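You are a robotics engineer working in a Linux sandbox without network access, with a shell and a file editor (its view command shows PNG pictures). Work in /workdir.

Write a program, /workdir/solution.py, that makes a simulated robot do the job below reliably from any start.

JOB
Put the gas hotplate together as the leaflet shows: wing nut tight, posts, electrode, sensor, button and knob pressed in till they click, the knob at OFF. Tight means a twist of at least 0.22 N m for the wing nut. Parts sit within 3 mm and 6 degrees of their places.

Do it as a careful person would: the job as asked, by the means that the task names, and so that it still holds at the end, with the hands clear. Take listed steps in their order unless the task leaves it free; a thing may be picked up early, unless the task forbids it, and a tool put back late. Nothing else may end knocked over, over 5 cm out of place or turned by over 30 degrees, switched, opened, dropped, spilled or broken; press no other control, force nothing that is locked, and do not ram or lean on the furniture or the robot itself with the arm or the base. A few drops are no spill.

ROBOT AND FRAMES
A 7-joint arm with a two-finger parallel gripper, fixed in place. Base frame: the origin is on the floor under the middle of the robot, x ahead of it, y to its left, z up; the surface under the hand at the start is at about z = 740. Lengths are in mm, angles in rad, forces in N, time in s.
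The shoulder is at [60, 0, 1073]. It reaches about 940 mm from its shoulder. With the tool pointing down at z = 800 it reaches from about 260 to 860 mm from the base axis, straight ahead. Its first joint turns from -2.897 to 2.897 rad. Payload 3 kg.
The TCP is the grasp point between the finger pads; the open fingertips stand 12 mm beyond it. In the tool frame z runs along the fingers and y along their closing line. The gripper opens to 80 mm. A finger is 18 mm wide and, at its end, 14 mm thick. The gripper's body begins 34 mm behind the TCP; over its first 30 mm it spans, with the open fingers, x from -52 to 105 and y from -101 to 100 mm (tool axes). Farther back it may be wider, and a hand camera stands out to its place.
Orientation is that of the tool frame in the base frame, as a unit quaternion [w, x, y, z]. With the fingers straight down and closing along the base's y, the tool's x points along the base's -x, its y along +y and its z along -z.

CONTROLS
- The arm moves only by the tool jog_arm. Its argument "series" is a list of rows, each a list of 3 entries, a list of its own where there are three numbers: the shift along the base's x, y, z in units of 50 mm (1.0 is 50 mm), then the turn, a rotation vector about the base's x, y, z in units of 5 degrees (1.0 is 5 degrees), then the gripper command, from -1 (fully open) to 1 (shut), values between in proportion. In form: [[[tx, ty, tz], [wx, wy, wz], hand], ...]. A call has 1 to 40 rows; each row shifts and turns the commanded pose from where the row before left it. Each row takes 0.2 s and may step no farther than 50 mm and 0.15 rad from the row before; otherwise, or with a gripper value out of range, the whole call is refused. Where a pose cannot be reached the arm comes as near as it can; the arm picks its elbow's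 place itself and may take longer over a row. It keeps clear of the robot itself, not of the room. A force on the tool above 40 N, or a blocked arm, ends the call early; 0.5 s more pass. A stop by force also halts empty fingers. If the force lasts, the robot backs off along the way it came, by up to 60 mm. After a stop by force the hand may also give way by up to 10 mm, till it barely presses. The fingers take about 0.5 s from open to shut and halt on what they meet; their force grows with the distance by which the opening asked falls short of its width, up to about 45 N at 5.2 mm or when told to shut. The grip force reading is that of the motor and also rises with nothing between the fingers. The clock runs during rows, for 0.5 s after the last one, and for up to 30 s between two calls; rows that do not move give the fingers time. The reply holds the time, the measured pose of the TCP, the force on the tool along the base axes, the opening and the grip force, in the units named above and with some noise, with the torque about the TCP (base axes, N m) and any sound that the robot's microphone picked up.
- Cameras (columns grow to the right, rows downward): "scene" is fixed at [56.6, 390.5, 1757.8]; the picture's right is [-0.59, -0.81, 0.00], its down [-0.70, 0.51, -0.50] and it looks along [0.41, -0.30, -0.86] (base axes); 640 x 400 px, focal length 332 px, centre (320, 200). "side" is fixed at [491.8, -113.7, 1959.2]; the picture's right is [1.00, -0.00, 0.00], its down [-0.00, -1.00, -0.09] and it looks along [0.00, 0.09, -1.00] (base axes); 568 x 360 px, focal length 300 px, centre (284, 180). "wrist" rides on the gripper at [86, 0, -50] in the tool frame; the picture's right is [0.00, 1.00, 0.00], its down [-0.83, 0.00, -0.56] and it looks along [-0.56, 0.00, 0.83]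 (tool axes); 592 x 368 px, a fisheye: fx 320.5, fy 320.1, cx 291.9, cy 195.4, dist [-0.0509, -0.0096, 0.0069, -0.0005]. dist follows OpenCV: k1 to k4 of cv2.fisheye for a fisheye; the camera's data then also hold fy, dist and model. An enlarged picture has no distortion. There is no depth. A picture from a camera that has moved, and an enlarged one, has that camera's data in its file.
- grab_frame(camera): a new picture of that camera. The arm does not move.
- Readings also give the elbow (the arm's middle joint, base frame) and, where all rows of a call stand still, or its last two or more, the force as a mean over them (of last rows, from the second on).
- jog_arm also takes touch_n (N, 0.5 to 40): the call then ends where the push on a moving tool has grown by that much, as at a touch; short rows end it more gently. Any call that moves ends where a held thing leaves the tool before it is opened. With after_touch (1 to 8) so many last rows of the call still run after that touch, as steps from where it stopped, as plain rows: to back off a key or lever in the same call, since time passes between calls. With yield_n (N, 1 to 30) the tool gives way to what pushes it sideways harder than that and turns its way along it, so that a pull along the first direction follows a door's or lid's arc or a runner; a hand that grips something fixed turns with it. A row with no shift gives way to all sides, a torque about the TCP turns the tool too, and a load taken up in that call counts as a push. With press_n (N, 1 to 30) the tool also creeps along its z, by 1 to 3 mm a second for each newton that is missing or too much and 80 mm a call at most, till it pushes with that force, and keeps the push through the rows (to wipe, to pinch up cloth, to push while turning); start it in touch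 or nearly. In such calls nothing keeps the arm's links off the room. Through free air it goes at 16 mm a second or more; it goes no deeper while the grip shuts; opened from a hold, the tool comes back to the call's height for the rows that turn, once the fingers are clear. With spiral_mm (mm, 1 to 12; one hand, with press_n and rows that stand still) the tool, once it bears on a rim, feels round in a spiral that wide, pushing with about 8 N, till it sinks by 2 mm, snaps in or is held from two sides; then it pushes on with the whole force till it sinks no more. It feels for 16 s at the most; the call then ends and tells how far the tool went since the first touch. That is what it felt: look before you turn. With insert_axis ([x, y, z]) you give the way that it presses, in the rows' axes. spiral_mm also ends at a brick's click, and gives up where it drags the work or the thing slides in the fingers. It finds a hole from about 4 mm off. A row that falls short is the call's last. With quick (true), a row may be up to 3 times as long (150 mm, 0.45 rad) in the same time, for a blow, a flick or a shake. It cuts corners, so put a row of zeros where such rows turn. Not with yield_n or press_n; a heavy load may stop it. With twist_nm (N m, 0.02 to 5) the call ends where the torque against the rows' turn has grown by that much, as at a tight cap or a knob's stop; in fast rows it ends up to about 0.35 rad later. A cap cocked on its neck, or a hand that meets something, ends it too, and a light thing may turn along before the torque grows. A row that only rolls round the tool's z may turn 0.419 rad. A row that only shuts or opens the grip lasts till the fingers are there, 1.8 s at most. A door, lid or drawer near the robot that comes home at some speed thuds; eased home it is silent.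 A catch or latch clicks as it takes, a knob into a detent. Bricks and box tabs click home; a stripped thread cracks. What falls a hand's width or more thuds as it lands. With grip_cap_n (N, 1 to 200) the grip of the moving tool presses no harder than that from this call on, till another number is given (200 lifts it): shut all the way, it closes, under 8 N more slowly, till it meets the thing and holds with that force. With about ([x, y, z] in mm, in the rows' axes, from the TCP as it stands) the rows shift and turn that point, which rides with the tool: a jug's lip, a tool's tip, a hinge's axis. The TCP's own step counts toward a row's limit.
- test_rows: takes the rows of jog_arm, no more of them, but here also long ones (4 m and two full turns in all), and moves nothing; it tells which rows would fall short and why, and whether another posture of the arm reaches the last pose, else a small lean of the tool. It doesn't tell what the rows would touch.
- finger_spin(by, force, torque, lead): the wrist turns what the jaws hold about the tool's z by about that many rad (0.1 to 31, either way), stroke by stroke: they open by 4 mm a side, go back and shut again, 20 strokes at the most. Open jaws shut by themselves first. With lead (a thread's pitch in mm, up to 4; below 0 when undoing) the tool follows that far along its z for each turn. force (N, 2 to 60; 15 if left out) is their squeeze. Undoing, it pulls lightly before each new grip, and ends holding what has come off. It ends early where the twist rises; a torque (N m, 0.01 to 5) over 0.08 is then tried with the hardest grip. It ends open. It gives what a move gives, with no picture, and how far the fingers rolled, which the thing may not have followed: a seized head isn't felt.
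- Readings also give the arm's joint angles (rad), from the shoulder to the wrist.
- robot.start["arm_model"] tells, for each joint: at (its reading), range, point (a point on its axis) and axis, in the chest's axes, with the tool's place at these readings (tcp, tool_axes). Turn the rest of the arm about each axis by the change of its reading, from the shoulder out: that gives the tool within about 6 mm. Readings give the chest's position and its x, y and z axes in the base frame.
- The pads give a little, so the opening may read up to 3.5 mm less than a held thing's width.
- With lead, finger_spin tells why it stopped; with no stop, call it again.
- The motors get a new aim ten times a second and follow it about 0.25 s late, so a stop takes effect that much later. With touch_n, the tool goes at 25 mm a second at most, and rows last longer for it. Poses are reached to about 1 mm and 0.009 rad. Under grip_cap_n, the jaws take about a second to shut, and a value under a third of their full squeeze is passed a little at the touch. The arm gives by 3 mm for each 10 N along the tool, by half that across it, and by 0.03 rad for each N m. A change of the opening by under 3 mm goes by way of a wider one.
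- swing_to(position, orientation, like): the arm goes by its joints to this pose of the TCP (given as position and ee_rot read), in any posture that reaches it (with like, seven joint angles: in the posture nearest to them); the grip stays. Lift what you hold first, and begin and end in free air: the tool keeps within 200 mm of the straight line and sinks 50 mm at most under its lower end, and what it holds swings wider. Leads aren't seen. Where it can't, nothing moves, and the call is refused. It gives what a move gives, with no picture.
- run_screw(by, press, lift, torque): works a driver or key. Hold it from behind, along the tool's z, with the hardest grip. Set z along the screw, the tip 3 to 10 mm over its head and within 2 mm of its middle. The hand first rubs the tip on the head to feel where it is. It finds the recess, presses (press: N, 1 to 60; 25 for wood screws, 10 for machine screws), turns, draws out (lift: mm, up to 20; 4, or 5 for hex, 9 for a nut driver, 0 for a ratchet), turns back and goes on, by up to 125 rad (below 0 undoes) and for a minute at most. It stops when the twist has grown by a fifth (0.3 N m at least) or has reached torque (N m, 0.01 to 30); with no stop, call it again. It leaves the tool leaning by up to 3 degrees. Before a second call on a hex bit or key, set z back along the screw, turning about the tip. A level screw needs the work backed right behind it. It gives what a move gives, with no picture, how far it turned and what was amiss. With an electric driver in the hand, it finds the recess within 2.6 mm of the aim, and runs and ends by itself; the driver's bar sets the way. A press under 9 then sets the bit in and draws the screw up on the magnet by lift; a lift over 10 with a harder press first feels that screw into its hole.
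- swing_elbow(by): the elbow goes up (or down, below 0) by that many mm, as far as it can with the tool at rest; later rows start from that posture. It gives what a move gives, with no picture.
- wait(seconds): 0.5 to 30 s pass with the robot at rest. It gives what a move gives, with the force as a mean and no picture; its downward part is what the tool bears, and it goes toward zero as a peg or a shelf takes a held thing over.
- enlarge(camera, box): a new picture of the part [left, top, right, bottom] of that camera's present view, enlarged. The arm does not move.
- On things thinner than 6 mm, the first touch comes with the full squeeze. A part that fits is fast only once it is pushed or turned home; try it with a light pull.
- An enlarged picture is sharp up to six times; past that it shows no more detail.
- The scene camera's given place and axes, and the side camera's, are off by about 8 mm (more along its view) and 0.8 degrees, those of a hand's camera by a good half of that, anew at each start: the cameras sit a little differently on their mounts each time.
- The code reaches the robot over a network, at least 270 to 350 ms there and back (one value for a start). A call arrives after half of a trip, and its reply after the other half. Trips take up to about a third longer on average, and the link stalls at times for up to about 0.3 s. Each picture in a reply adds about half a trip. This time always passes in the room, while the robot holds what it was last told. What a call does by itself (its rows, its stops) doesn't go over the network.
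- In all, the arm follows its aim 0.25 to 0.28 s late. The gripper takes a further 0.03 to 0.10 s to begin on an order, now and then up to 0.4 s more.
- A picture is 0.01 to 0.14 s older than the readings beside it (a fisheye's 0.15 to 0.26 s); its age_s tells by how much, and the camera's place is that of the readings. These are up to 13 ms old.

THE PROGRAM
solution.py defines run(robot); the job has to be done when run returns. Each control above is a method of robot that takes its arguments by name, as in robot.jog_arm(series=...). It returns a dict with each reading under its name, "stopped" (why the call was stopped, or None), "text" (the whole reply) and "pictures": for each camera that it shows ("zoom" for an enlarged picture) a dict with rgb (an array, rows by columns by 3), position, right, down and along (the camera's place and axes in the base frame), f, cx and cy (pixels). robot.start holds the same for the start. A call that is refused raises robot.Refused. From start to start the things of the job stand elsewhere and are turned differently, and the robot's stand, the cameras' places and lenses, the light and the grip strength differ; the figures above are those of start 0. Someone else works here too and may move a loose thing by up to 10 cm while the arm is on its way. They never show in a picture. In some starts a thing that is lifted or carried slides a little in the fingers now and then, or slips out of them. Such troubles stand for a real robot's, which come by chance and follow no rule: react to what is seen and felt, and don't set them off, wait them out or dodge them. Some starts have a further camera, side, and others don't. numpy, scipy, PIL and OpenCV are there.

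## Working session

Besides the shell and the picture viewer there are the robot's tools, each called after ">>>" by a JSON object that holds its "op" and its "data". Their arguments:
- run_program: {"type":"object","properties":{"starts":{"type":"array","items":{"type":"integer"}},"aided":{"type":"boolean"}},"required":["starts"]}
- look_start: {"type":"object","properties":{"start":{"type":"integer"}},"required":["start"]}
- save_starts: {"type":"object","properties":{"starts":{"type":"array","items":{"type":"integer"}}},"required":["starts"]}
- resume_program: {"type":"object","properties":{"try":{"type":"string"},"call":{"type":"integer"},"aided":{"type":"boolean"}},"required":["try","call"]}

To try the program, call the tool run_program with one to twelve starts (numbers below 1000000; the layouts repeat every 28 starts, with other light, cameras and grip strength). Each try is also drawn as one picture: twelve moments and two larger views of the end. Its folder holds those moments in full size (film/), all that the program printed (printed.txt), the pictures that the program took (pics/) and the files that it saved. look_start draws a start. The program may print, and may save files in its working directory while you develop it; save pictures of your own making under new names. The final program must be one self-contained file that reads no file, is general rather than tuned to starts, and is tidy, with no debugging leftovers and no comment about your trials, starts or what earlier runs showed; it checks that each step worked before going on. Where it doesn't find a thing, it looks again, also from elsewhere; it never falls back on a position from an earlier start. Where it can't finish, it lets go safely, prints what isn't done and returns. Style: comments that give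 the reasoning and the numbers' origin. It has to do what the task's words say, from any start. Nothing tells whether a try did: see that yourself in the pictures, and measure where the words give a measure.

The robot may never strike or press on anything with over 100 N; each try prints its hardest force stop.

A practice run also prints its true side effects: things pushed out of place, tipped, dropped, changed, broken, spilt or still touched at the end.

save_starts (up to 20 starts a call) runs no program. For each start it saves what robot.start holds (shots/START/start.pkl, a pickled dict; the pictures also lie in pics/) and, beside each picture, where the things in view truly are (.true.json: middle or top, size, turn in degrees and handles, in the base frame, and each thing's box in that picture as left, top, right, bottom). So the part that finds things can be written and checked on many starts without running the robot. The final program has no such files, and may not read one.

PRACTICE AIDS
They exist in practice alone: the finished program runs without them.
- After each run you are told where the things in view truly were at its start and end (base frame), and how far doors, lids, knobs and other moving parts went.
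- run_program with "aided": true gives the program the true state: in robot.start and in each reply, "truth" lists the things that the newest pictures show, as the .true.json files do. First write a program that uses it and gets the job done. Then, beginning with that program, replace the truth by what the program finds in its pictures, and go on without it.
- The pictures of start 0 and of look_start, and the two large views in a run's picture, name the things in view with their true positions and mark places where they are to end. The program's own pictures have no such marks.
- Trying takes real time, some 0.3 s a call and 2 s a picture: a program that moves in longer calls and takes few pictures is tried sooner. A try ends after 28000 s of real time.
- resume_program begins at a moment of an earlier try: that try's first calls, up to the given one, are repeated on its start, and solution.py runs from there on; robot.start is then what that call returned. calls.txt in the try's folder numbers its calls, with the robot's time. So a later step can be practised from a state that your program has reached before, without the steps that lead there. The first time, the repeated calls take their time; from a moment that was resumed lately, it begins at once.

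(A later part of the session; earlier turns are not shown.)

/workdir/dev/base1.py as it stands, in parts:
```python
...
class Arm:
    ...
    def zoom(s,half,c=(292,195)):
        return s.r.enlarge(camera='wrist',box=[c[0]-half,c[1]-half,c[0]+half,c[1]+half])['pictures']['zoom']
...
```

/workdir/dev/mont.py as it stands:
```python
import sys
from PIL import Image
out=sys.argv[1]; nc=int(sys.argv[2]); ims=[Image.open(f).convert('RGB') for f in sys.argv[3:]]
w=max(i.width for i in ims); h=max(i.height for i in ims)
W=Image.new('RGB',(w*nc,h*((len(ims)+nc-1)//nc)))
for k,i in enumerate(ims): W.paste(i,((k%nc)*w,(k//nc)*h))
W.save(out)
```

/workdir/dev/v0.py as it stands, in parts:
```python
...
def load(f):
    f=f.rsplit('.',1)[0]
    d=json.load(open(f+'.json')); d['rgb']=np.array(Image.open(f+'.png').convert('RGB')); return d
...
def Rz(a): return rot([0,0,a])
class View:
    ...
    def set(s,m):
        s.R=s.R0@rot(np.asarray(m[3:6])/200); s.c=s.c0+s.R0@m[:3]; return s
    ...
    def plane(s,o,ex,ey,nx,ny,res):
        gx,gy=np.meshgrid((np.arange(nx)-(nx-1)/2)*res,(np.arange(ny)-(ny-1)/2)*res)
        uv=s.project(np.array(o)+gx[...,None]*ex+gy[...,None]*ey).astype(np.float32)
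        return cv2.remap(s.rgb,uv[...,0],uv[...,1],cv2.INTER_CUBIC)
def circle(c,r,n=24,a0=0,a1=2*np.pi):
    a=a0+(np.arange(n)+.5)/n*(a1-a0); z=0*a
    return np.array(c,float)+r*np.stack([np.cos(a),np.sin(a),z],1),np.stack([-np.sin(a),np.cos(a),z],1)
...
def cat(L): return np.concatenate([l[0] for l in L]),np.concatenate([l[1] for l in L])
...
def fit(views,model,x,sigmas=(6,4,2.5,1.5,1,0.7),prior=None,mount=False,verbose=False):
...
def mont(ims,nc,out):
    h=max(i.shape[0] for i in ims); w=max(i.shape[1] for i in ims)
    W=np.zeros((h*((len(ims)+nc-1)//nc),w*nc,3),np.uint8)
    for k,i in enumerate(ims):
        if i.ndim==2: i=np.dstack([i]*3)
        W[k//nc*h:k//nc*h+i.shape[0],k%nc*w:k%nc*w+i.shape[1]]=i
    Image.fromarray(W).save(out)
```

>>> {"op": "run_program", "data": {"starts": [0], "aided": true}}

```text
start 0: the program ran to its end; ended at 88 s after 45 calls; force stops 3, the hardest at 44 N; side effects: none; picture: runs/011_start0/film.png
truly, at the start (base frame, mm): gas hotplate drum middle [583.0, -110.0, 784.0], turned -91.0 degrees; burner hub middle [386.0, 81.0, 754.0], turned -75.0 degrees; burner arm middle [395.0, -299.0, 747.0], turned 166.0 degrees; burner arm middle [626.0, -528.0, 747.0], turned 130.0 degrees; burner arm middle [798.0, -392.0, 747.0], turned -167.0 degrees; burner arm middle [352.0, -146.0, 747.0], turned 62.0 degrees; burner arm middle [587.0, -309.0, 762.0], turned -119.0 degrees; burner arm middle [736.0, -325.0, 751.0], turned 5.0 degrees; burner cover middle [393.0, 428.0, 745.0], turned -42.0 degrees; crepe plate middle [624.0, 279.0, 752.0], turned -93.0 degrees; wing nut middle [394.0, 238.0, 749.0], turned -71.0 degrees; plate post middle [565.0, -444.0, 788.0], turned -94.0 degrees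; plate post middle [609.0, -448.0, 788.0], turned -94.0 degrees; plate post middle [654.0, -451.0, 788.0], turned -94.0 degrees; spark electrode middle [520.0, -441.0, 776.0], turned -94.0 degrees; flame sensor middle [475.0, -438.0, 776.0], turned -94.0 degrees
truly, at the end (base frame, mm): gas hotplate drum middle [589.0, -105.0, 784.0], turned -86.0 degrees; burner hub middle [386.0, 81.0, 754.0], turned -75.0 degrees; burner arm middle [395.0, -299.0, 747.0], turned 166.0 degrees; burner arm middle [626.0, -528.0, 747.0], turned 130.0 degrees; burner arm middle [798.0, -392.0, 747.0], turned -167.0 degrees; burner arm middle [352.0, -146.0, 747.0], turned 62.0 degrees; burner arm middle [587.0, -309.0, 762.0], turned -119.0 degrees; burner arm middle [736.0, -325.0, 751.0], turned 5.0 degrees; burner cover middle [393.0, 428.0, 745.0], turned -42.0 degrees; crepe plate middle [624.0, 279.0, 752.0], turned -93.0 degrees; wing nut middle [394.0, 238.0, 749.0], turned -71.0 degrees; plate post middle [565.0, -444.0, 788.0], turned -94.0 degrees; plate post middle [609.0, -448.0, 788.0], turned -94.0 degrees; plate post middle [654.0, -451.0, 788.0], turned -94.0 degrees; spark electrode middle [520.0, -441.0, 776.0], turned -94.0 degrees; flame sensor middle [475.0, -438.0, 776.0], turned -94.0 degrees
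 806. ] F [-0.7, -0.4, 0.5] M [-0.03, 0.01, 0.03] w 0.0 35.5 ['mean force: [0.1, -0.32, -0.02]']
press [ 440.6 -110.3  802.7] F [-0.1, 0.2, 0.0] M [-0.04, 0.01, -0.03] w 0.0 35.4 ['mean force: [0.06, 0.18, -0.03]']
press [ 439.6 -109.8  800.6] F [-0.9, 0.1, 3.7] M [-0.01, -0.02, 0.0] w 0.0 34.7 ['mean force: [-0.71, 0.45, 2.21]']
press [ 439.6 -109.9  800.6] F [-5.8, 3.2, 11.6] M [-0.01, -0.06, 0.0] w 0.0 34.6 ['mean force: [-5.32, 2.72, 12.2]']
press [ 439.6 -109.9  800.5] F [-7.1, 2.7, 17.5] M [-0.01, -0.07, -0.01] w 0.0 35.0 ['mean force: [-7.34, 3.05, 17.66]']
press [ 439.5 -109.9  800.5] F [-7.7, 2.0, 24.0] M [0.0, -0.11, 0.04] w 0.0 35.2 ['mean force: [-7.85, 1.96, 25.24]']
press [ 439.5 -109.9  800.4] F [-9.4, 2.1, 33.6] M [0.01, -0.2, -0.01] w 0.0 35.1 ['mean force: [-10.84, 2.74, 33.19]']
press [ 439.9 -110.2  801.3] F [0.5, 0.0, 1.4] M [-0.03, -0.08, 0.03] w 0.0 0.0 ['stops so far: 1, the hardest at 42 N', 'stopped in row 3: the force on the tool passed its limit at 42 N (the readings are from after the stop); the commanded pose is now the measured one']
press [ 439.8 -110.2  800.4] F [-2.9, 0.9, 7.9] M [0.02, -0.05, 0.01] w 0.0 0.1 ['mean force: [-2.85, 0.87, 8.33]', 'stops so far: 1, the hardest at 42 N']
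[([576.0, -110.0, 791.0], 8)]
[([576.0, -110.0, 791.0], 8)]
[([576.0, -110.0, 791.0], 8)]
down [540.2 -20.6 831.4] F [-0.9, 0.6, 1.6] M [0.06, -0.09, 0.07] w 33.2 0.1 ['stops so far: 3, the hardest at 44 N', 'stopped in row 3: the force on the tool changed by as much a']
grip [540.4 -20.3 831.5] F [-0.2, 0.1, 0.1] M [0.01, 0.0, 0.0] w 0.0 31.9 ['mean force: [-0.1, 0.12, 0.19]', 'stops so far: 3, the hardest at 44 N']
lift [539.8 -21.1 962.3] F [0.1, -0.1, -0.5] M [-0.01, 0.04, 0.02] w 0.0 32.1 ['mean force: [-0.29, -0.01, 1.18]', 'stops so far: 3, the hardest at 44 N']
turned [ 431.6 -248.9  898.7] F [-0.9, -0.1, -0.5] M [0.01, 0.0, 0.0] w 0.0 31.8 ['out of reach, approached as far as the arm can: row 10 (row 10: joint 2, 5 at its end (1 is at the shoulder); short by 23.0 mm and 0.105 rad)', 'stops so far: 3, the hardest at 44 N']
stand [ 433.3 -246.7  882.3] F [-0.1, 0.3, -0.1] M [0.04, 0.0, 0.0] w 0.0 32.3 ['out of reach, approached as far as the arm can: row 7 (row 7: joint 2, 5 at its end (1 is at the shoulder); short by 5.0 mm and 0.017 rad)', 'stops so far: 3, the hardest at 44 N']
open [ 433.2 -246.7  882.3] F [-0.1, -0.3, 0.6] M [-0.02, 0.02, 0.03] w 29.8 0.0 ['mean force: [-0.05, 0.16, -0.08]', 'stops so far: 3, the hardest at 44 N']
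```

```bash
cd /workdir; d=$(ls -d runs/* | tail -1); python3 dev/mont.py /tmp/a.png 3 $d/pics/*zoom.png; head -8 $d/printed.txt
```

```text
touch [ 439.6 -110.6  812.3] F [0.4, 0.1, 0.1] M [-0.03, -0.04, 0.02] w 0.0 34.7 ['stopped in row 11: the force on the tool changed by as much ']
[([583.0, -110.0, 784.0], 0)]
press [ 440.2 -109.8  809.7] F [-0.6, -0.4, 0.8] M [-0.01, 0.04, 0.01] w 0.0 35.2 ['mean force: [-0.54, -0.29, 0.68]']
press [ 440.2 -110.2  806. ] F [-0.7, -0.4, 0.5] M [-0.03, 0.01, 0.03] w 0.0 35.5 ['mean force: [0.1, -0.32, -0.02]']
press [ 440.6 -110.3  802.7] F [-0.1, 0.2, 0.0] M [-0.04, 0.01, -0.03] w 0.0 35.4 ['mean force: [0.06, 0.18, -0.03]']
press [ 439.6 -109.8  800.6] F [-0.9, 0.1, 3.7] M [-0.01, -0.02, 0.0] w 0.0 34.7 ['mean force: [-0.71, 0.45, 2.21]']
press [ 439.6 -109.9  800.6] F [-5.8, 3.2, 11.6] M [-0.01, -0.06, 0.0] w 0.0 34.6 ['mean force: [-5.32, 2.72, 12.2]']
press [ 439.6 -109.9  800.5] F [-7.1, 2.7, 17.5] M [-0.01, -0.07, -0.01] w 0.0 35.0 ['mean force: [-7.34, 3.05, 17.66]']
```

View /tmp/a.png

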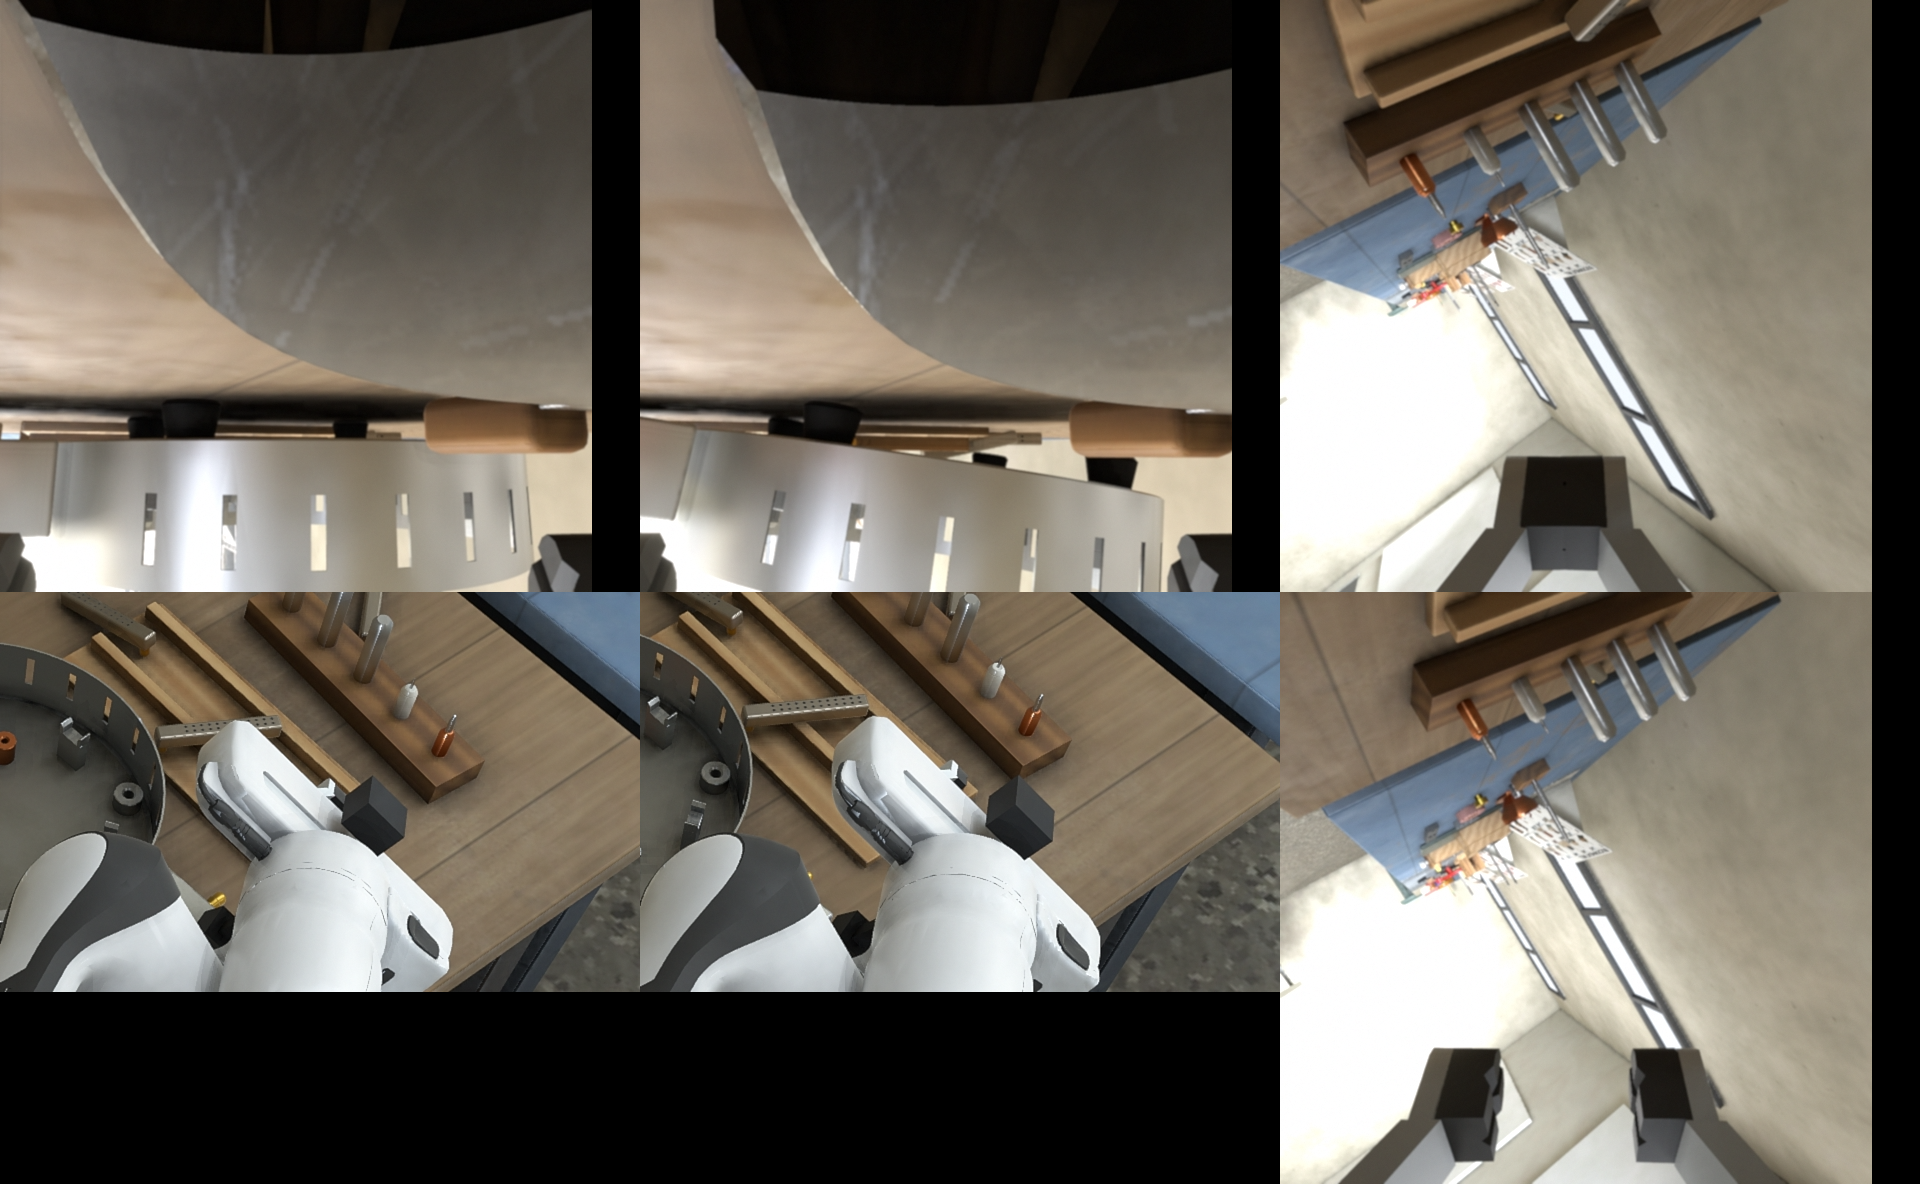

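```bash
cd /workdir
cat > /tmp/c.py <<'EOF'
import sys; sys.path.insert(0,'/workdir/dev')
from v0 import *
F=sorted(glob.glob('/workdir/runs/007_start0/pics/*zoom.png'))+sorted(glob.glob('/workdir/runs/005_start0/pics/*zoom.png'))[6:]
V=[View(load(f)) for f in F]
x0=np.load('/tmp/x0.npy')
def model(x,v):
    L=[]
    for k in range(5):
        c=x[6+3*k:9+3*k]; j=min(k,2); r=x[21+4*j:25+4*j]
        L+=[circle(c,r[0]),circle(c,r[1],16)]
        d=v.c-c; a=np.arctan2(d[1],d[0])
        L+=[circle(c-[0,0,r[3]],r[2],8,a+np.pi-1.2,a+np.pi+1.2)]
    L.append(circle(x[33:36],x[36],120)); L.append(circle(x[33:36],x[37],120))
    return cat(L)
x=np.r_[x0[:21],8.5,4.7,3.5,1.2, 7.5,3.7,2.6,1.2, 10.3,5.5,4.1,1.3, 621.8,-110,816.5,133,135]
x[9:12]=[653.9,-171.7,780]
U=[V[i] for i in list(range(7))+[7,8,9,10,11,15,17,21,25,26]]
x,q,sd=fit(U,model,x,sigmas=(3,2,2,1.5,1,1,.7,.7),mount=True); print(x[:6],x[6:21].reshape(-1,3),x[21:33].reshape(3,4),x[33:],q)
for v in V: v.set(x[:6])
np.save('/tmp/mount0.npy',x[:6])
S=x[6:21].reshape(-1,3); c=S[2:].mean(0); yaw=np.arctan2(*(S[2]-c)[1::-1]); R=Rz(yaw); print(c,np.degrees(yaw),(S-c)@R)
c[2]=0
def grid(v,o,n,res,step=10):
    im=v.plane(c+R@np.array(o,float),R[:,1],R[:,0],n,n,res)
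    for k in range(-300,300,step):
        for ax in(0,1):
            p=int(round((k-o[1-ax])/res+(n-1)/2))
            if 0<=p<n:
                if ax==0: im[::4,p]=(0,255,255)
                else: im[p,::4]=(0,255,255)
                cv2.putText(im,str(k),(p+1,10) if ax==0 else (0,p-1),0,0.35,(255,0,255))
    return im
mont([grid(V[0],[-175,0,800],600,.24),grid(V[37],[-175,0,800],600,.24),grid(V[23],[-175,0,800],600,.24),grid(V[25],[0,95,786],600,.1,5),grid(V[0],[0,95,786],600,.1,5),grid(V[25],[0,0,771],600,.1,5)],3,'/tmp/a.png')
EOF
python3 /tmp/c.py
```

```text
[ 2.23 -5.07  0.32  0.32 -0.57 -1.01] [[ 549.5  -109.57  780.08]
 [ 653.91 -170.86  779.78]
 [ 738.92 -110.99  774.4 ]
 [ 561.67 -211.94  774.05]
 [ 563.44   -7.56  773.7 ]] [[ 9.03  3.51  3.53  0.48]
 [ 5.72  5.72  0.33 -0.72]
 [11.    4.13  4.29  0.88]] [ 621.77 -109.9   816.47  133.34  133.34] 0.4248391071843392
[ 621.34 -110.17  774.05] -0.4035633233233595 [[ -71.85    0.09    6.03]
 [  33.    -60.46    5.73]
 [ 117.58    0.      0.35]
 [ -58.95 -102.19    0.  ]
 [ -58.63  102.19   -0.35]]
```

View /tmp/a.png

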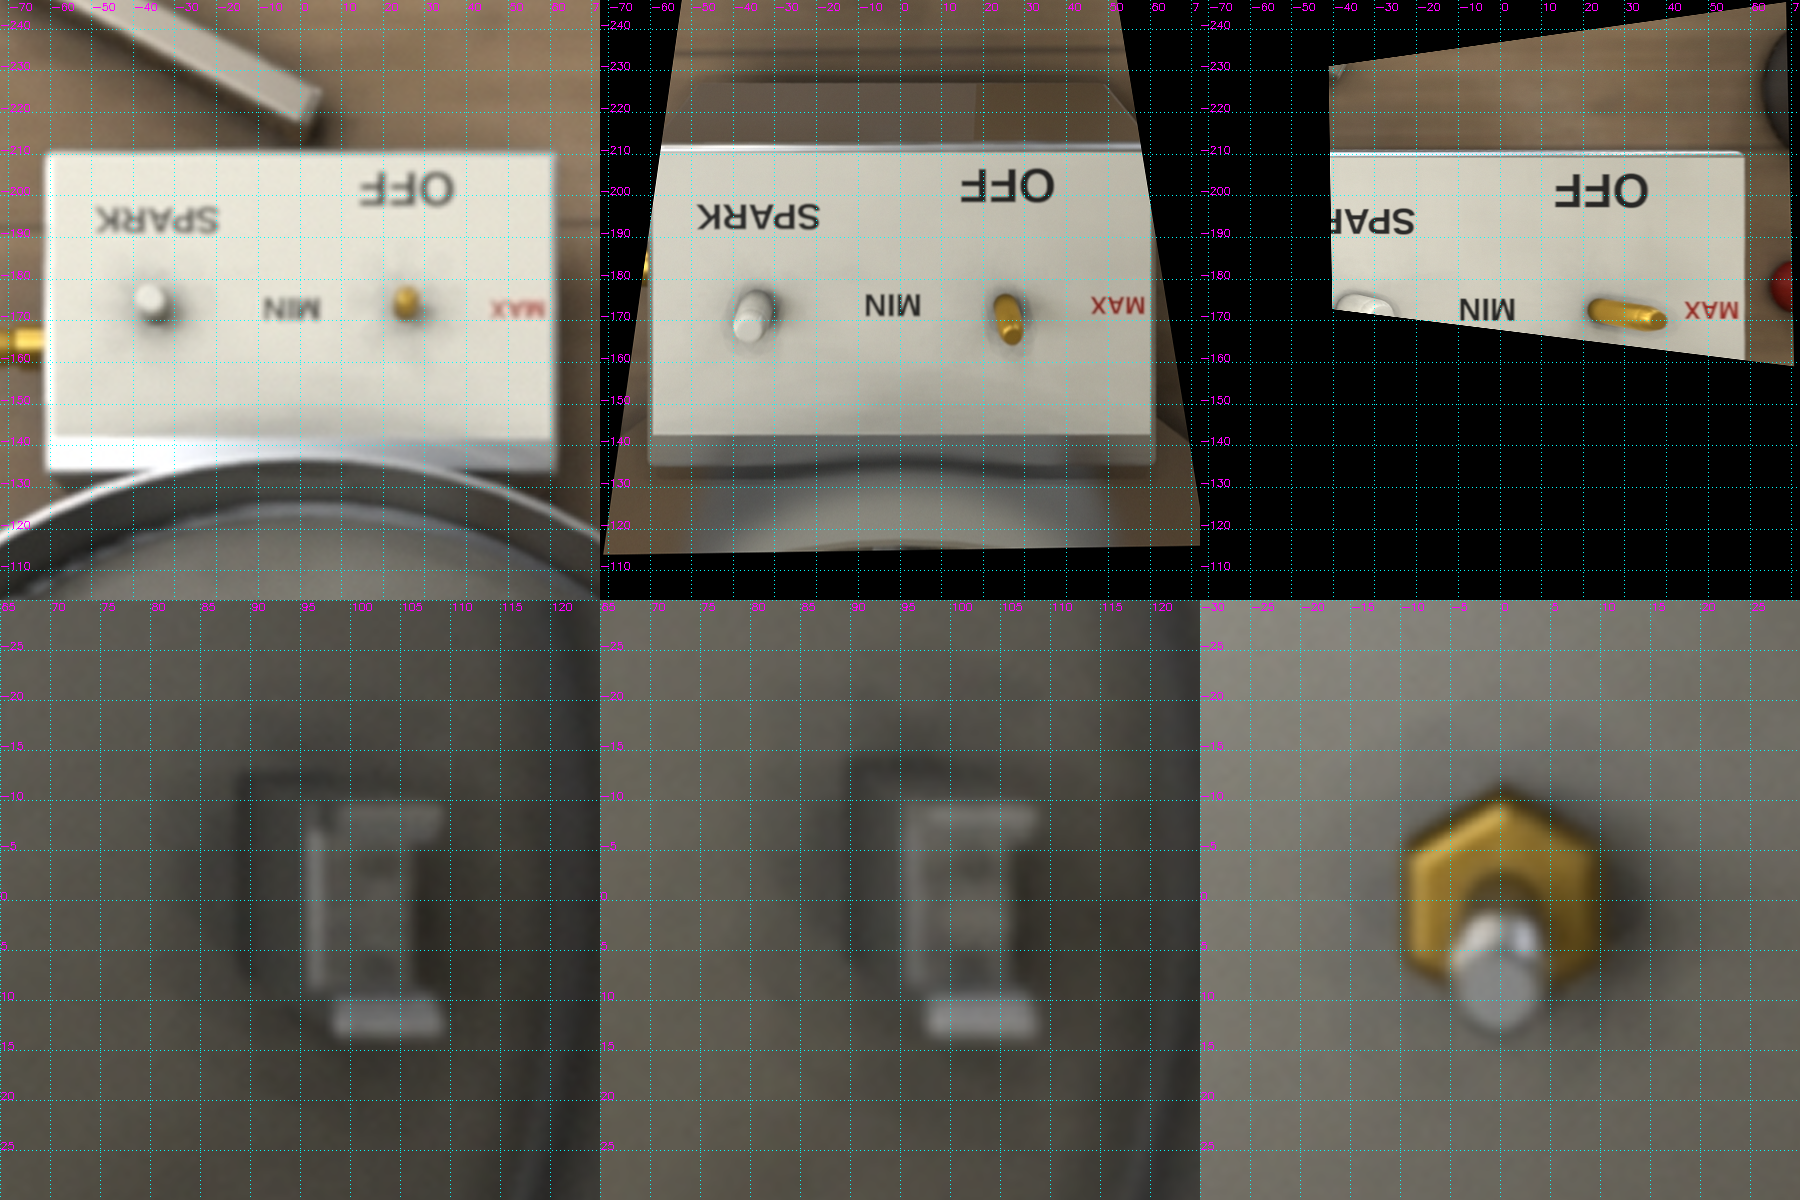

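```bash
cd /workdir; ls; cat dev/base1.py; cat dev/v0.py; cat solution.py
```

```text
dev
pics
runs
shots
solution.py
start0
import numpy as np, cv2, pickle, time
from scipy.spatial.transform import Rotation as Rot
np.set_printoptions(precision=2,suppress=True,linewidth=200)
def quat2R(q): return Rot.from_quat([q[1],q[2],q[3],q[0]]).as_matrix()
def R2quat(R):
    x,y,z,w=Rot.from_matrix(R).as_quat(); return [float(w),float(x),float(y),float(z)]
def rot(v): return Rot.from_rotvec(v).as_matrix()
def Rz(a): return rot([0,0,a])
D=np.radians
DOWN=np.array([[-1.,0,0],[0,1,0],[0,0,-1]])
def down(yaw,pitch=0,roll=0): return Rz(yaw)@rot([0,pitch,0])@rot([roll,0,0])@DOWN
class Arm:
    def __init__(s,robot):
        s.r=robot; s.g=-1; s.take(robot.start); s.cp,s.cR=s.p,s.R
    def take(s,r):
        s.last=r; s.p=np.array(r['position']); s.R=quat2R(r['ee_rot']); return r
    def show(s,tag):
        r=s.last; x=[l for l in r['text'].split('\n') if l.split(':')[0] not in('time_s','position','ee_rot','wrist_force','wrist_torque','width','gripper_force','joint angles','elbow','chest position','chest axes') and 'joints allow' not in l]
        print(tag,s.p,'F',r['wrist_force'],'M',r['wrist_torque'],'w',r['width'],r['gripper_force'],[l[:60] if "as much as was asked" in l else l[:230] for l in x])
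    def go(s,p,R=None,w=None,step=45,rs=0.14,hold=0,**kw):
        R=s.cR if R is None else R
        if w is not None: s.g=1-w/40
        d=np.array(p,float)-s.cp; w=Rot.from_matrix(R@s.cR.T).as_rotvec()
        n=int(min(40-hold,max(1,np.ceil(np.linalg.norm(d)/step),np.ceil(np.linalg.norm(w)/rs))))
        rows=[[(d/n/50).tolist(),(np.degrees(w)/n/5).tolist(),s.g]]*n+[[[0,0,0],[0,0,0],s.g]]*hold
        r=s.take(s.r.jog_arm(series=rows,**kw))
        if r['stopped'] or 'press_n' in kw or 'yield_n' in kw: s.cp,s.cR=s.p,(R if np.linalg.norm(w)<1e-3 else s.R)
        else: s.cp,s.cR=np.array(p,float),R
        return r
    def rel(s,d,**kw): return s.go(s.cp+d,**kw)
    def grip(s,w,**kw): return s.go(s.cp,w=w,hold=1,**kw)
    def swing(s,p,R,like=None):
        az=np.arctan2(p[1],p[0]-60); yaw=np.arctan2(-R[0,1],R[1,1])
        q7=(az-yaw+3.9)%(2*np.pi)-3.9
        r=s.take(s.r.swing_to(position=list(map(float,p)),orientation=R2quat(R),like=like or [az,0.1,0,2.2,0,0.9,float(np.clip(q7,-3.6,2))])); s.cp,s.cR=np.array(p,float),R
    def zoom(s,half,c=(292,195)):
        return s.r.enlarge(camera='wrist',box=[c[0]-half,c[1]-half,c[0]+half,c[1]+half])['pictures']['zoom']
    def scene(s,P,half=40,cam='scene'):
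        p=s.pics[cam]; d=np.array(P)-p['position']; u=p['cx']+p['f']*(d@p['right'])/(d@p['along']); v=p['cy']+p['f']*(d@p['down'])/(d@p['along'])
        h,w=p['rgb'].shape[:2]
        s.r.enlarge(camera=cam,box=[max(0,u-half*1.6),max(0,v-half),min(w,u+half*1.6),min(h,v+half)])
CAM=np.array([86,0,-50.]); ALONG=np.array([-.5614,0,.8276])
def view_pose(target,dist,yaw,tilt):
    R=down(yaw,0.596-tilt)
    return np.array(target)-R@(ALONG*dist+CAM),R
import numpy as np, cv2, json, glob
from scipy.spatial.transform import Rotation as Rot
from PIL import Image
np.set_printoptions(precision=2,suppress=True,linewidth=200)
def load(f):
    f=f.rsplit('.',1)[0]
    d=json.load(open(f+'.json')); d['rgb']=np.array(Image.open(f+'.png').convert('RGB')); return d
def rot(v): return cv2.Rodrigues(np.asarray(v,float))[0]
def Rz(a): return rot([0,0,a])
class View:
    def __init__(s,pic,mount=np.zeros(6)):
        s.pic=pic; s.rgb=pic['rgb']; s.img=cv2.GaussianBlur(np.sqrt(s.rgb.astype(np.float32)+8)*16,(0,0),0.7)
        A=np.array([pic['right'],pic['down'],pic['along']],float).T
        u,_,vt=np.linalg.svd(A); s.R0=u@vt; s.c0=np.array(pic['position'],float); s.f=pic['f']
        s.set(mount)
    def set(s,m):
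        s.R=s.R0@rot(np.asarray(m[3:6])/200); s.c=s.c0+s.R0@m[:3]; return s
    def project(s,P):
        d=(np.asarray(P,float)-s.c)@s.R; x,y,z=d[...,0],d[...,1],d[...,2]; p=s.pic
        if 'dist' in p:
            r=np.hypot(x,y)+1e-9; t=np.arctan2(r,z); k=p['dist']; t2=t*t
            g=t*(1+t2*(k[0]+t2*(k[1]+t2*(k[2]+t2*k[3]))))/r
            return np.stack([p['cx']-.5+p['f']*g*x,p['cy']-.5+p['fy']*g*y],-1)
        z=np.maximum(z,1e-3)
        return np.stack([p['cx']-.5+p['f']*x/z,p['cy']-.5+p['f']*y/z],-1)
    def ray(s,uv):
        uv=np.asarray(uv,float); p=s.pic
        return np.stack([(uv[...,0]+.5-p['cx'])/p['f'],(uv[...,1]+.5-p['cy'])/p['f'],np.ones(uv.shape[:-1])],-1)@s.R.T
    def on_z(s,uv,z):
        r=s.ray(uv); return s.c+r*((z-s.c[2])/r[...,2])[...,None]
    def plane(s,o,ex,ey,nx,ny,res):
        gx,gy=np.meshgrid((np.arange(nx)-(nx-1)/2)*res,(np.arange(ny)-(ny-1)/2)*res)
        uv=s.project(np.array(o)+gx[...,None]*ex+gy[...,None]*ey).astype(np.float32)
        return cv2.remap(s.rgb,uv[...,0],uv[...,1],cv2.INTER_CUBIC)
def circle(c,r,n=24,a0=0,a1=2*np.pi):
    a=a0+(np.arange(n)+.5)/n*(a1-a0); z=0*a
    return np.array(c,float)+r*np.stack([np.cos(a),np.sin(a),z],1),np.stack([-np.sin(a),np.cos(a),z],1)
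def line(p,q,n=8):
    p=np.array(p,float); q=np.array(q,float); t=(np.arange(n)+.5)/n
    return p+t[:,None]*(q-p),np.tile((q-p)/np.linalg.norm(q-p),(n,1))
def cat(L): return np.concatenate([l[0] for l in L]),np.concatenate([l[1] for l in L])
def cands(v,P,T,reach):
    u=v.project(P); t=v.project(P+0.3*T)-u; t/=np.linalg.norm(t,axis=1)[:,None]+1e-9
    n=np.stack([-t[:,1],t[:,0]],1); s=np.arange(-reach-1,reach+1.01,0.5)
    h,w=v.img.shape[:2]
    prof=0
    for k in(-1.2,0,1.2):
        q=(u[:,None]+s[None,:,None]*n[:,None]+k*t[:,None]).astype(np.float32)
        prof=prof+cv2.remap(v.img,q[...,0],q[...,1],cv2.INTER_LINEAR,borderMode=cv2.BORDER_REPLICATE)/3
    g=np.linalg.norm(prof[:,2:]-prof[:,:-2],axis=2); s=s[1:-1]
    a,b,c=g[:,:-2],g[:,1:-1],g[:,2:]
    pk=(b>a)&(b>=c); off=s[1:-1]+0.25*(a-c)/np.minimum(a-2*b+c,-1e-6)*pk
    ok=(u[:,0]>2)&(u[:,0]<w-3)&(u[:,1]>2)&(u[:,1]<h-3)
    return u,n,off,pk*ok[:,None]*b*b/(b*b+12**2)*np.sqrt(b/30)
def fit(views,model,x,sigmas=(6,4,2.5,1.5,1,0.7),prior=None,mount=False,verbose=False):
    x=np.array(x,float); x0=x.copy(); prior=np.full(len(x),1e3) if prior is None else np.array(prior,float)
    def uv(x,v):
        if mount: v.set(x[:6])
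        P,T=model(x,v); return P,T,v.project(P)
    for sg in sigmas:
        D=[]
        for v in views:
            P,T,u=uv(x,v); u,n,off,w=cands(v,P,T,np.ceil(2.5*sg+1))
            J=np.stack([((uv(x+0.01*e,v)[2]-u)*n).sum(1)/0.01 for e in np.eye(len(x))],1)
            D.append((J,off,w))
        J,off,w=[np.concatenate(k) for k in zip(*D)]
        dx=np.zeros(len(x))
        for it in range(6):
            k=w*np.exp(-0.5*((off-(J@dx)[:,None])/sg)**2); W=k.sum(1)
            tgt=(k*off).sum(1)/(W+1e-9); W=W/(W+0.15)
            H=(J.T*W)@J/sg**2+np.diag(prior**-2.)
            dx=np.linalg.solve(H,(J.T*W)@tgt/sg**2-(x-x0)/prior**2)
        res=tgt-J@dx; x=x+dx
        if verbose: print(sg,x,W.mean(),np.sqrt((W*res**2).sum()/W.sum()))
    if mount:
        for v in views: v.set(x[:6])
    return x,W.mean(),np.sqrt(np.diag(np.linalg.inv(H)))
def draw(v,P,scale=1,col=(255,0,255)):
    im=cv2.resize(v.rgb,None,fx=scale,fy=scale,interpolation=cv2.INTER_CUBIC)
    for u in (v.project(P)+.5)*scale-.5:
        if np.abs(u).max()<5000: cv2.circle(im,(int(round(u[0])),int(round(u[1]))),1 if scale>1 else 0,col,-1)
    return im
def mont(ims,nc,out):
    h=max(i.shape[0] for i in ims); w=max(i.shape[1] for i in ims)
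    W=np.zeros((h*((len(ims)+nc-1)//nc),w*nc,3),np.uint8)
    for k,i in enumerate(ims):
        if i.ndim==2: i=np.dstack([i]*3)
        W[k//nc*h:k//nc*h+i.shape[0],k%nc*w:k%nc*w+i.shape[1]]=i
    Image.fromarray(W).save(out)
import numpy as np, cv2, pickle, time
from scipy.spatial.transform import Rotation as Rot
np.set_printoptions(precision=2,suppress=True,linewidth=200)
def quat2R(q): return Rot.from_quat([q[1],q[2],q[3],q[0]]).as_matrix()
def R2quat(R):
    x,y,z,w=Rot.from_matrix(R).as_quat(); return [float(w),float(x),float(y),float(z)]
def rot(v): return Rot.from_rotvec(v).as_matrix()
def Rz(a): return rot([0,0,a])
D=np.radians
DOWN=np.array([[-1.,0,0],[0,1,0],[0,0,-1]])
def down(yaw,pitch=0,roll=0): return Rz(yaw)@rot([0,pitch,0])@rot([roll,0,0])@DOWN
class Arm:
    def __init__(s,robot):
        s.r=robot; s.g=-1; s.take(robot.start); s.cp,s.cR=s.p,s.R
    def take(s,r):
        s.last=r; s.p=np.array(r['position']); s.R=quat2R(r['ee_rot']); return r
    def show(s,tag):
        r=s.last; x=[l for l in r['text'].split('\n') if l.split(':')[0] not in('time_s','position','ee_rot','wrist_force','wrist_torque','width','gripper_force','joint angles','elbow','chest position','chest axes') and 'joints allow' not in l]
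        print(tag,s.p,'F',r['wrist_force'],'M',r['wrist_torque'],'w',r['width'],r['gripper_force'],[l[:60] if "as much as was asked" in l else l[:230] for l in x])
    def go(s,p,R=None,w=None,step=45,rs=0.14,hold=0,**kw):
        R=s.cR if R is None else R
        if w is not None: s.g=1-w/40
        d=np.array(p,float)-s.cp; w=Rot.from_matrix(R@s.cR.T).as_rotvec()
        n=int(min(40-hold,max(1,np.ceil(np.linalg.norm(d)/step),np.ceil(np.linalg.norm(w)/rs))))
        rows=[[(d/n/50).tolist(),(np.degrees(w)/n/5).tolist(),s.g]]*n+[[[0,0,0],[0,0,0],s.g]]*hold
        r=s.take(s.r.jog_arm(series=rows,**kw))
        if r['stopped'] or 'press_n' in kw or 'yield_n' in kw: s.cp,s.cR=s.p,(R if np.linalg.norm(w)<1e-3 else s.R)
        else: s.cp,s.cR=np.array(p,float),R
        return r
    def rel(s,d,**kw): return s.go(s.cp+d,**kw)
    def grip(s,w,**kw): return s.go(s.cp,w=w,hold=1,**kw)
    def swing(s,p,R,like=None):
        az=np.arctan2(p[1],p[0]-60); yaw=np.arctan2(-R[0,1],R[1,1])
        q7=(az-yaw+3.9)%(2*np.pi)-3.9
        r=s.take(s.r.swing_to(position=list(map(float,p)),orientation=R2quat(R),like=like or [az,0.1,0,2.2,0,0.9,float(np.clip(q7,-3.6,2))])); s.cp,s.cR=np.array(p,float),R
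    def zoom(s,half,c=(292,195)):
        return s.r.enlarge(camera='wrist',box=[c[0]-half,c[1]-half,c[0]+half,c[1]+half])['pictures']['zoom']
    def scene(s,P,half=40,cam='scene'):
        p=s.pics[cam]; d=np.array(P)-p['position']; u=p['cx']+p['f']*(d@p['right'])/(d@p['along']); v=p['cy']+p['f']*(d@p['down'])/(d@p['along'])
        h,w=p['rgb'].shape[:2]
        s.r.enlarge(camera=cam,box=[max(0,u-half*1.6),max(0,v-half),min(w,u+half*1.6),min(h,v+half)])
CAM=np.array([86,0,-50.]); ALONG=np.array([-.5614,0,.8276])
def view_pose(target,dist,yaw,tilt):
    R=down(yaw,0.596-tilt)
    return np.array(target)-R@(ALONG*dist+CAM),R
def run(robot):
    a=Arm(robot); a.pics=robot.start['pictures']
    def tr(): print([(t['centre'],t['tilt']) for t in robot.grab_frame(camera='scene')['truth'] if 'drum' in t['name']])
    R=down(D(-90+20),D(-42)); a.swing([520,170,900],R); a.go([520,170,790]); a.zoom(130)
    a.go([520,170,900])
    a.swing([440,-110,900],down(D(0))); a.grip(0); a.go([440,-110,830]); a.go([440,-110,790],step=2,touch_n=1); a.show('touch'); tr()
    for i in range(10):
        a.rel([0,0,-3],step=1,hold=3); a.show('press')
    tr()
    a.rel([0,0,40],step=1); tr()
    a.rel([0,0,60]); tr()
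    a.grip(80);a.swing([520,170,900],R); a.go([520,170,790]); a.zoom(130); a.go([520,170,900])
    y=D(166-180); u=np.array([np.cos(y),np.sin(y),0]); c=np.array([395,-299,747.])
    G=c+28*u+[0,0,8]+np.cross([0,0,1],u)*5.5
    a.swing(G+[0,0,150],down(y,D(35))); a.grip(34); a.go(G+[0,0,30]); a.go(G,step=10,touch_n=3); a.show('down')
    a.grip(0); a.show('grip')
    a.rel([0,0,130],hold=3); a.show('lift')
    R=down(y,D(-55)); a.go([400,-320,880],R,hold=2); a.show('turned'); a.zoom(170)
    a.go([400,-320,830]); a.go([400,-320,805],step=2,touch_n=1.5); a.show('stand'); a.scene(a.p)
    a.grip(30); a.show('open'); a.go(a.cp-R[:,2]*60); a.scene(a.p); a.zoom(170)
    a.rel([0,0,100])
```

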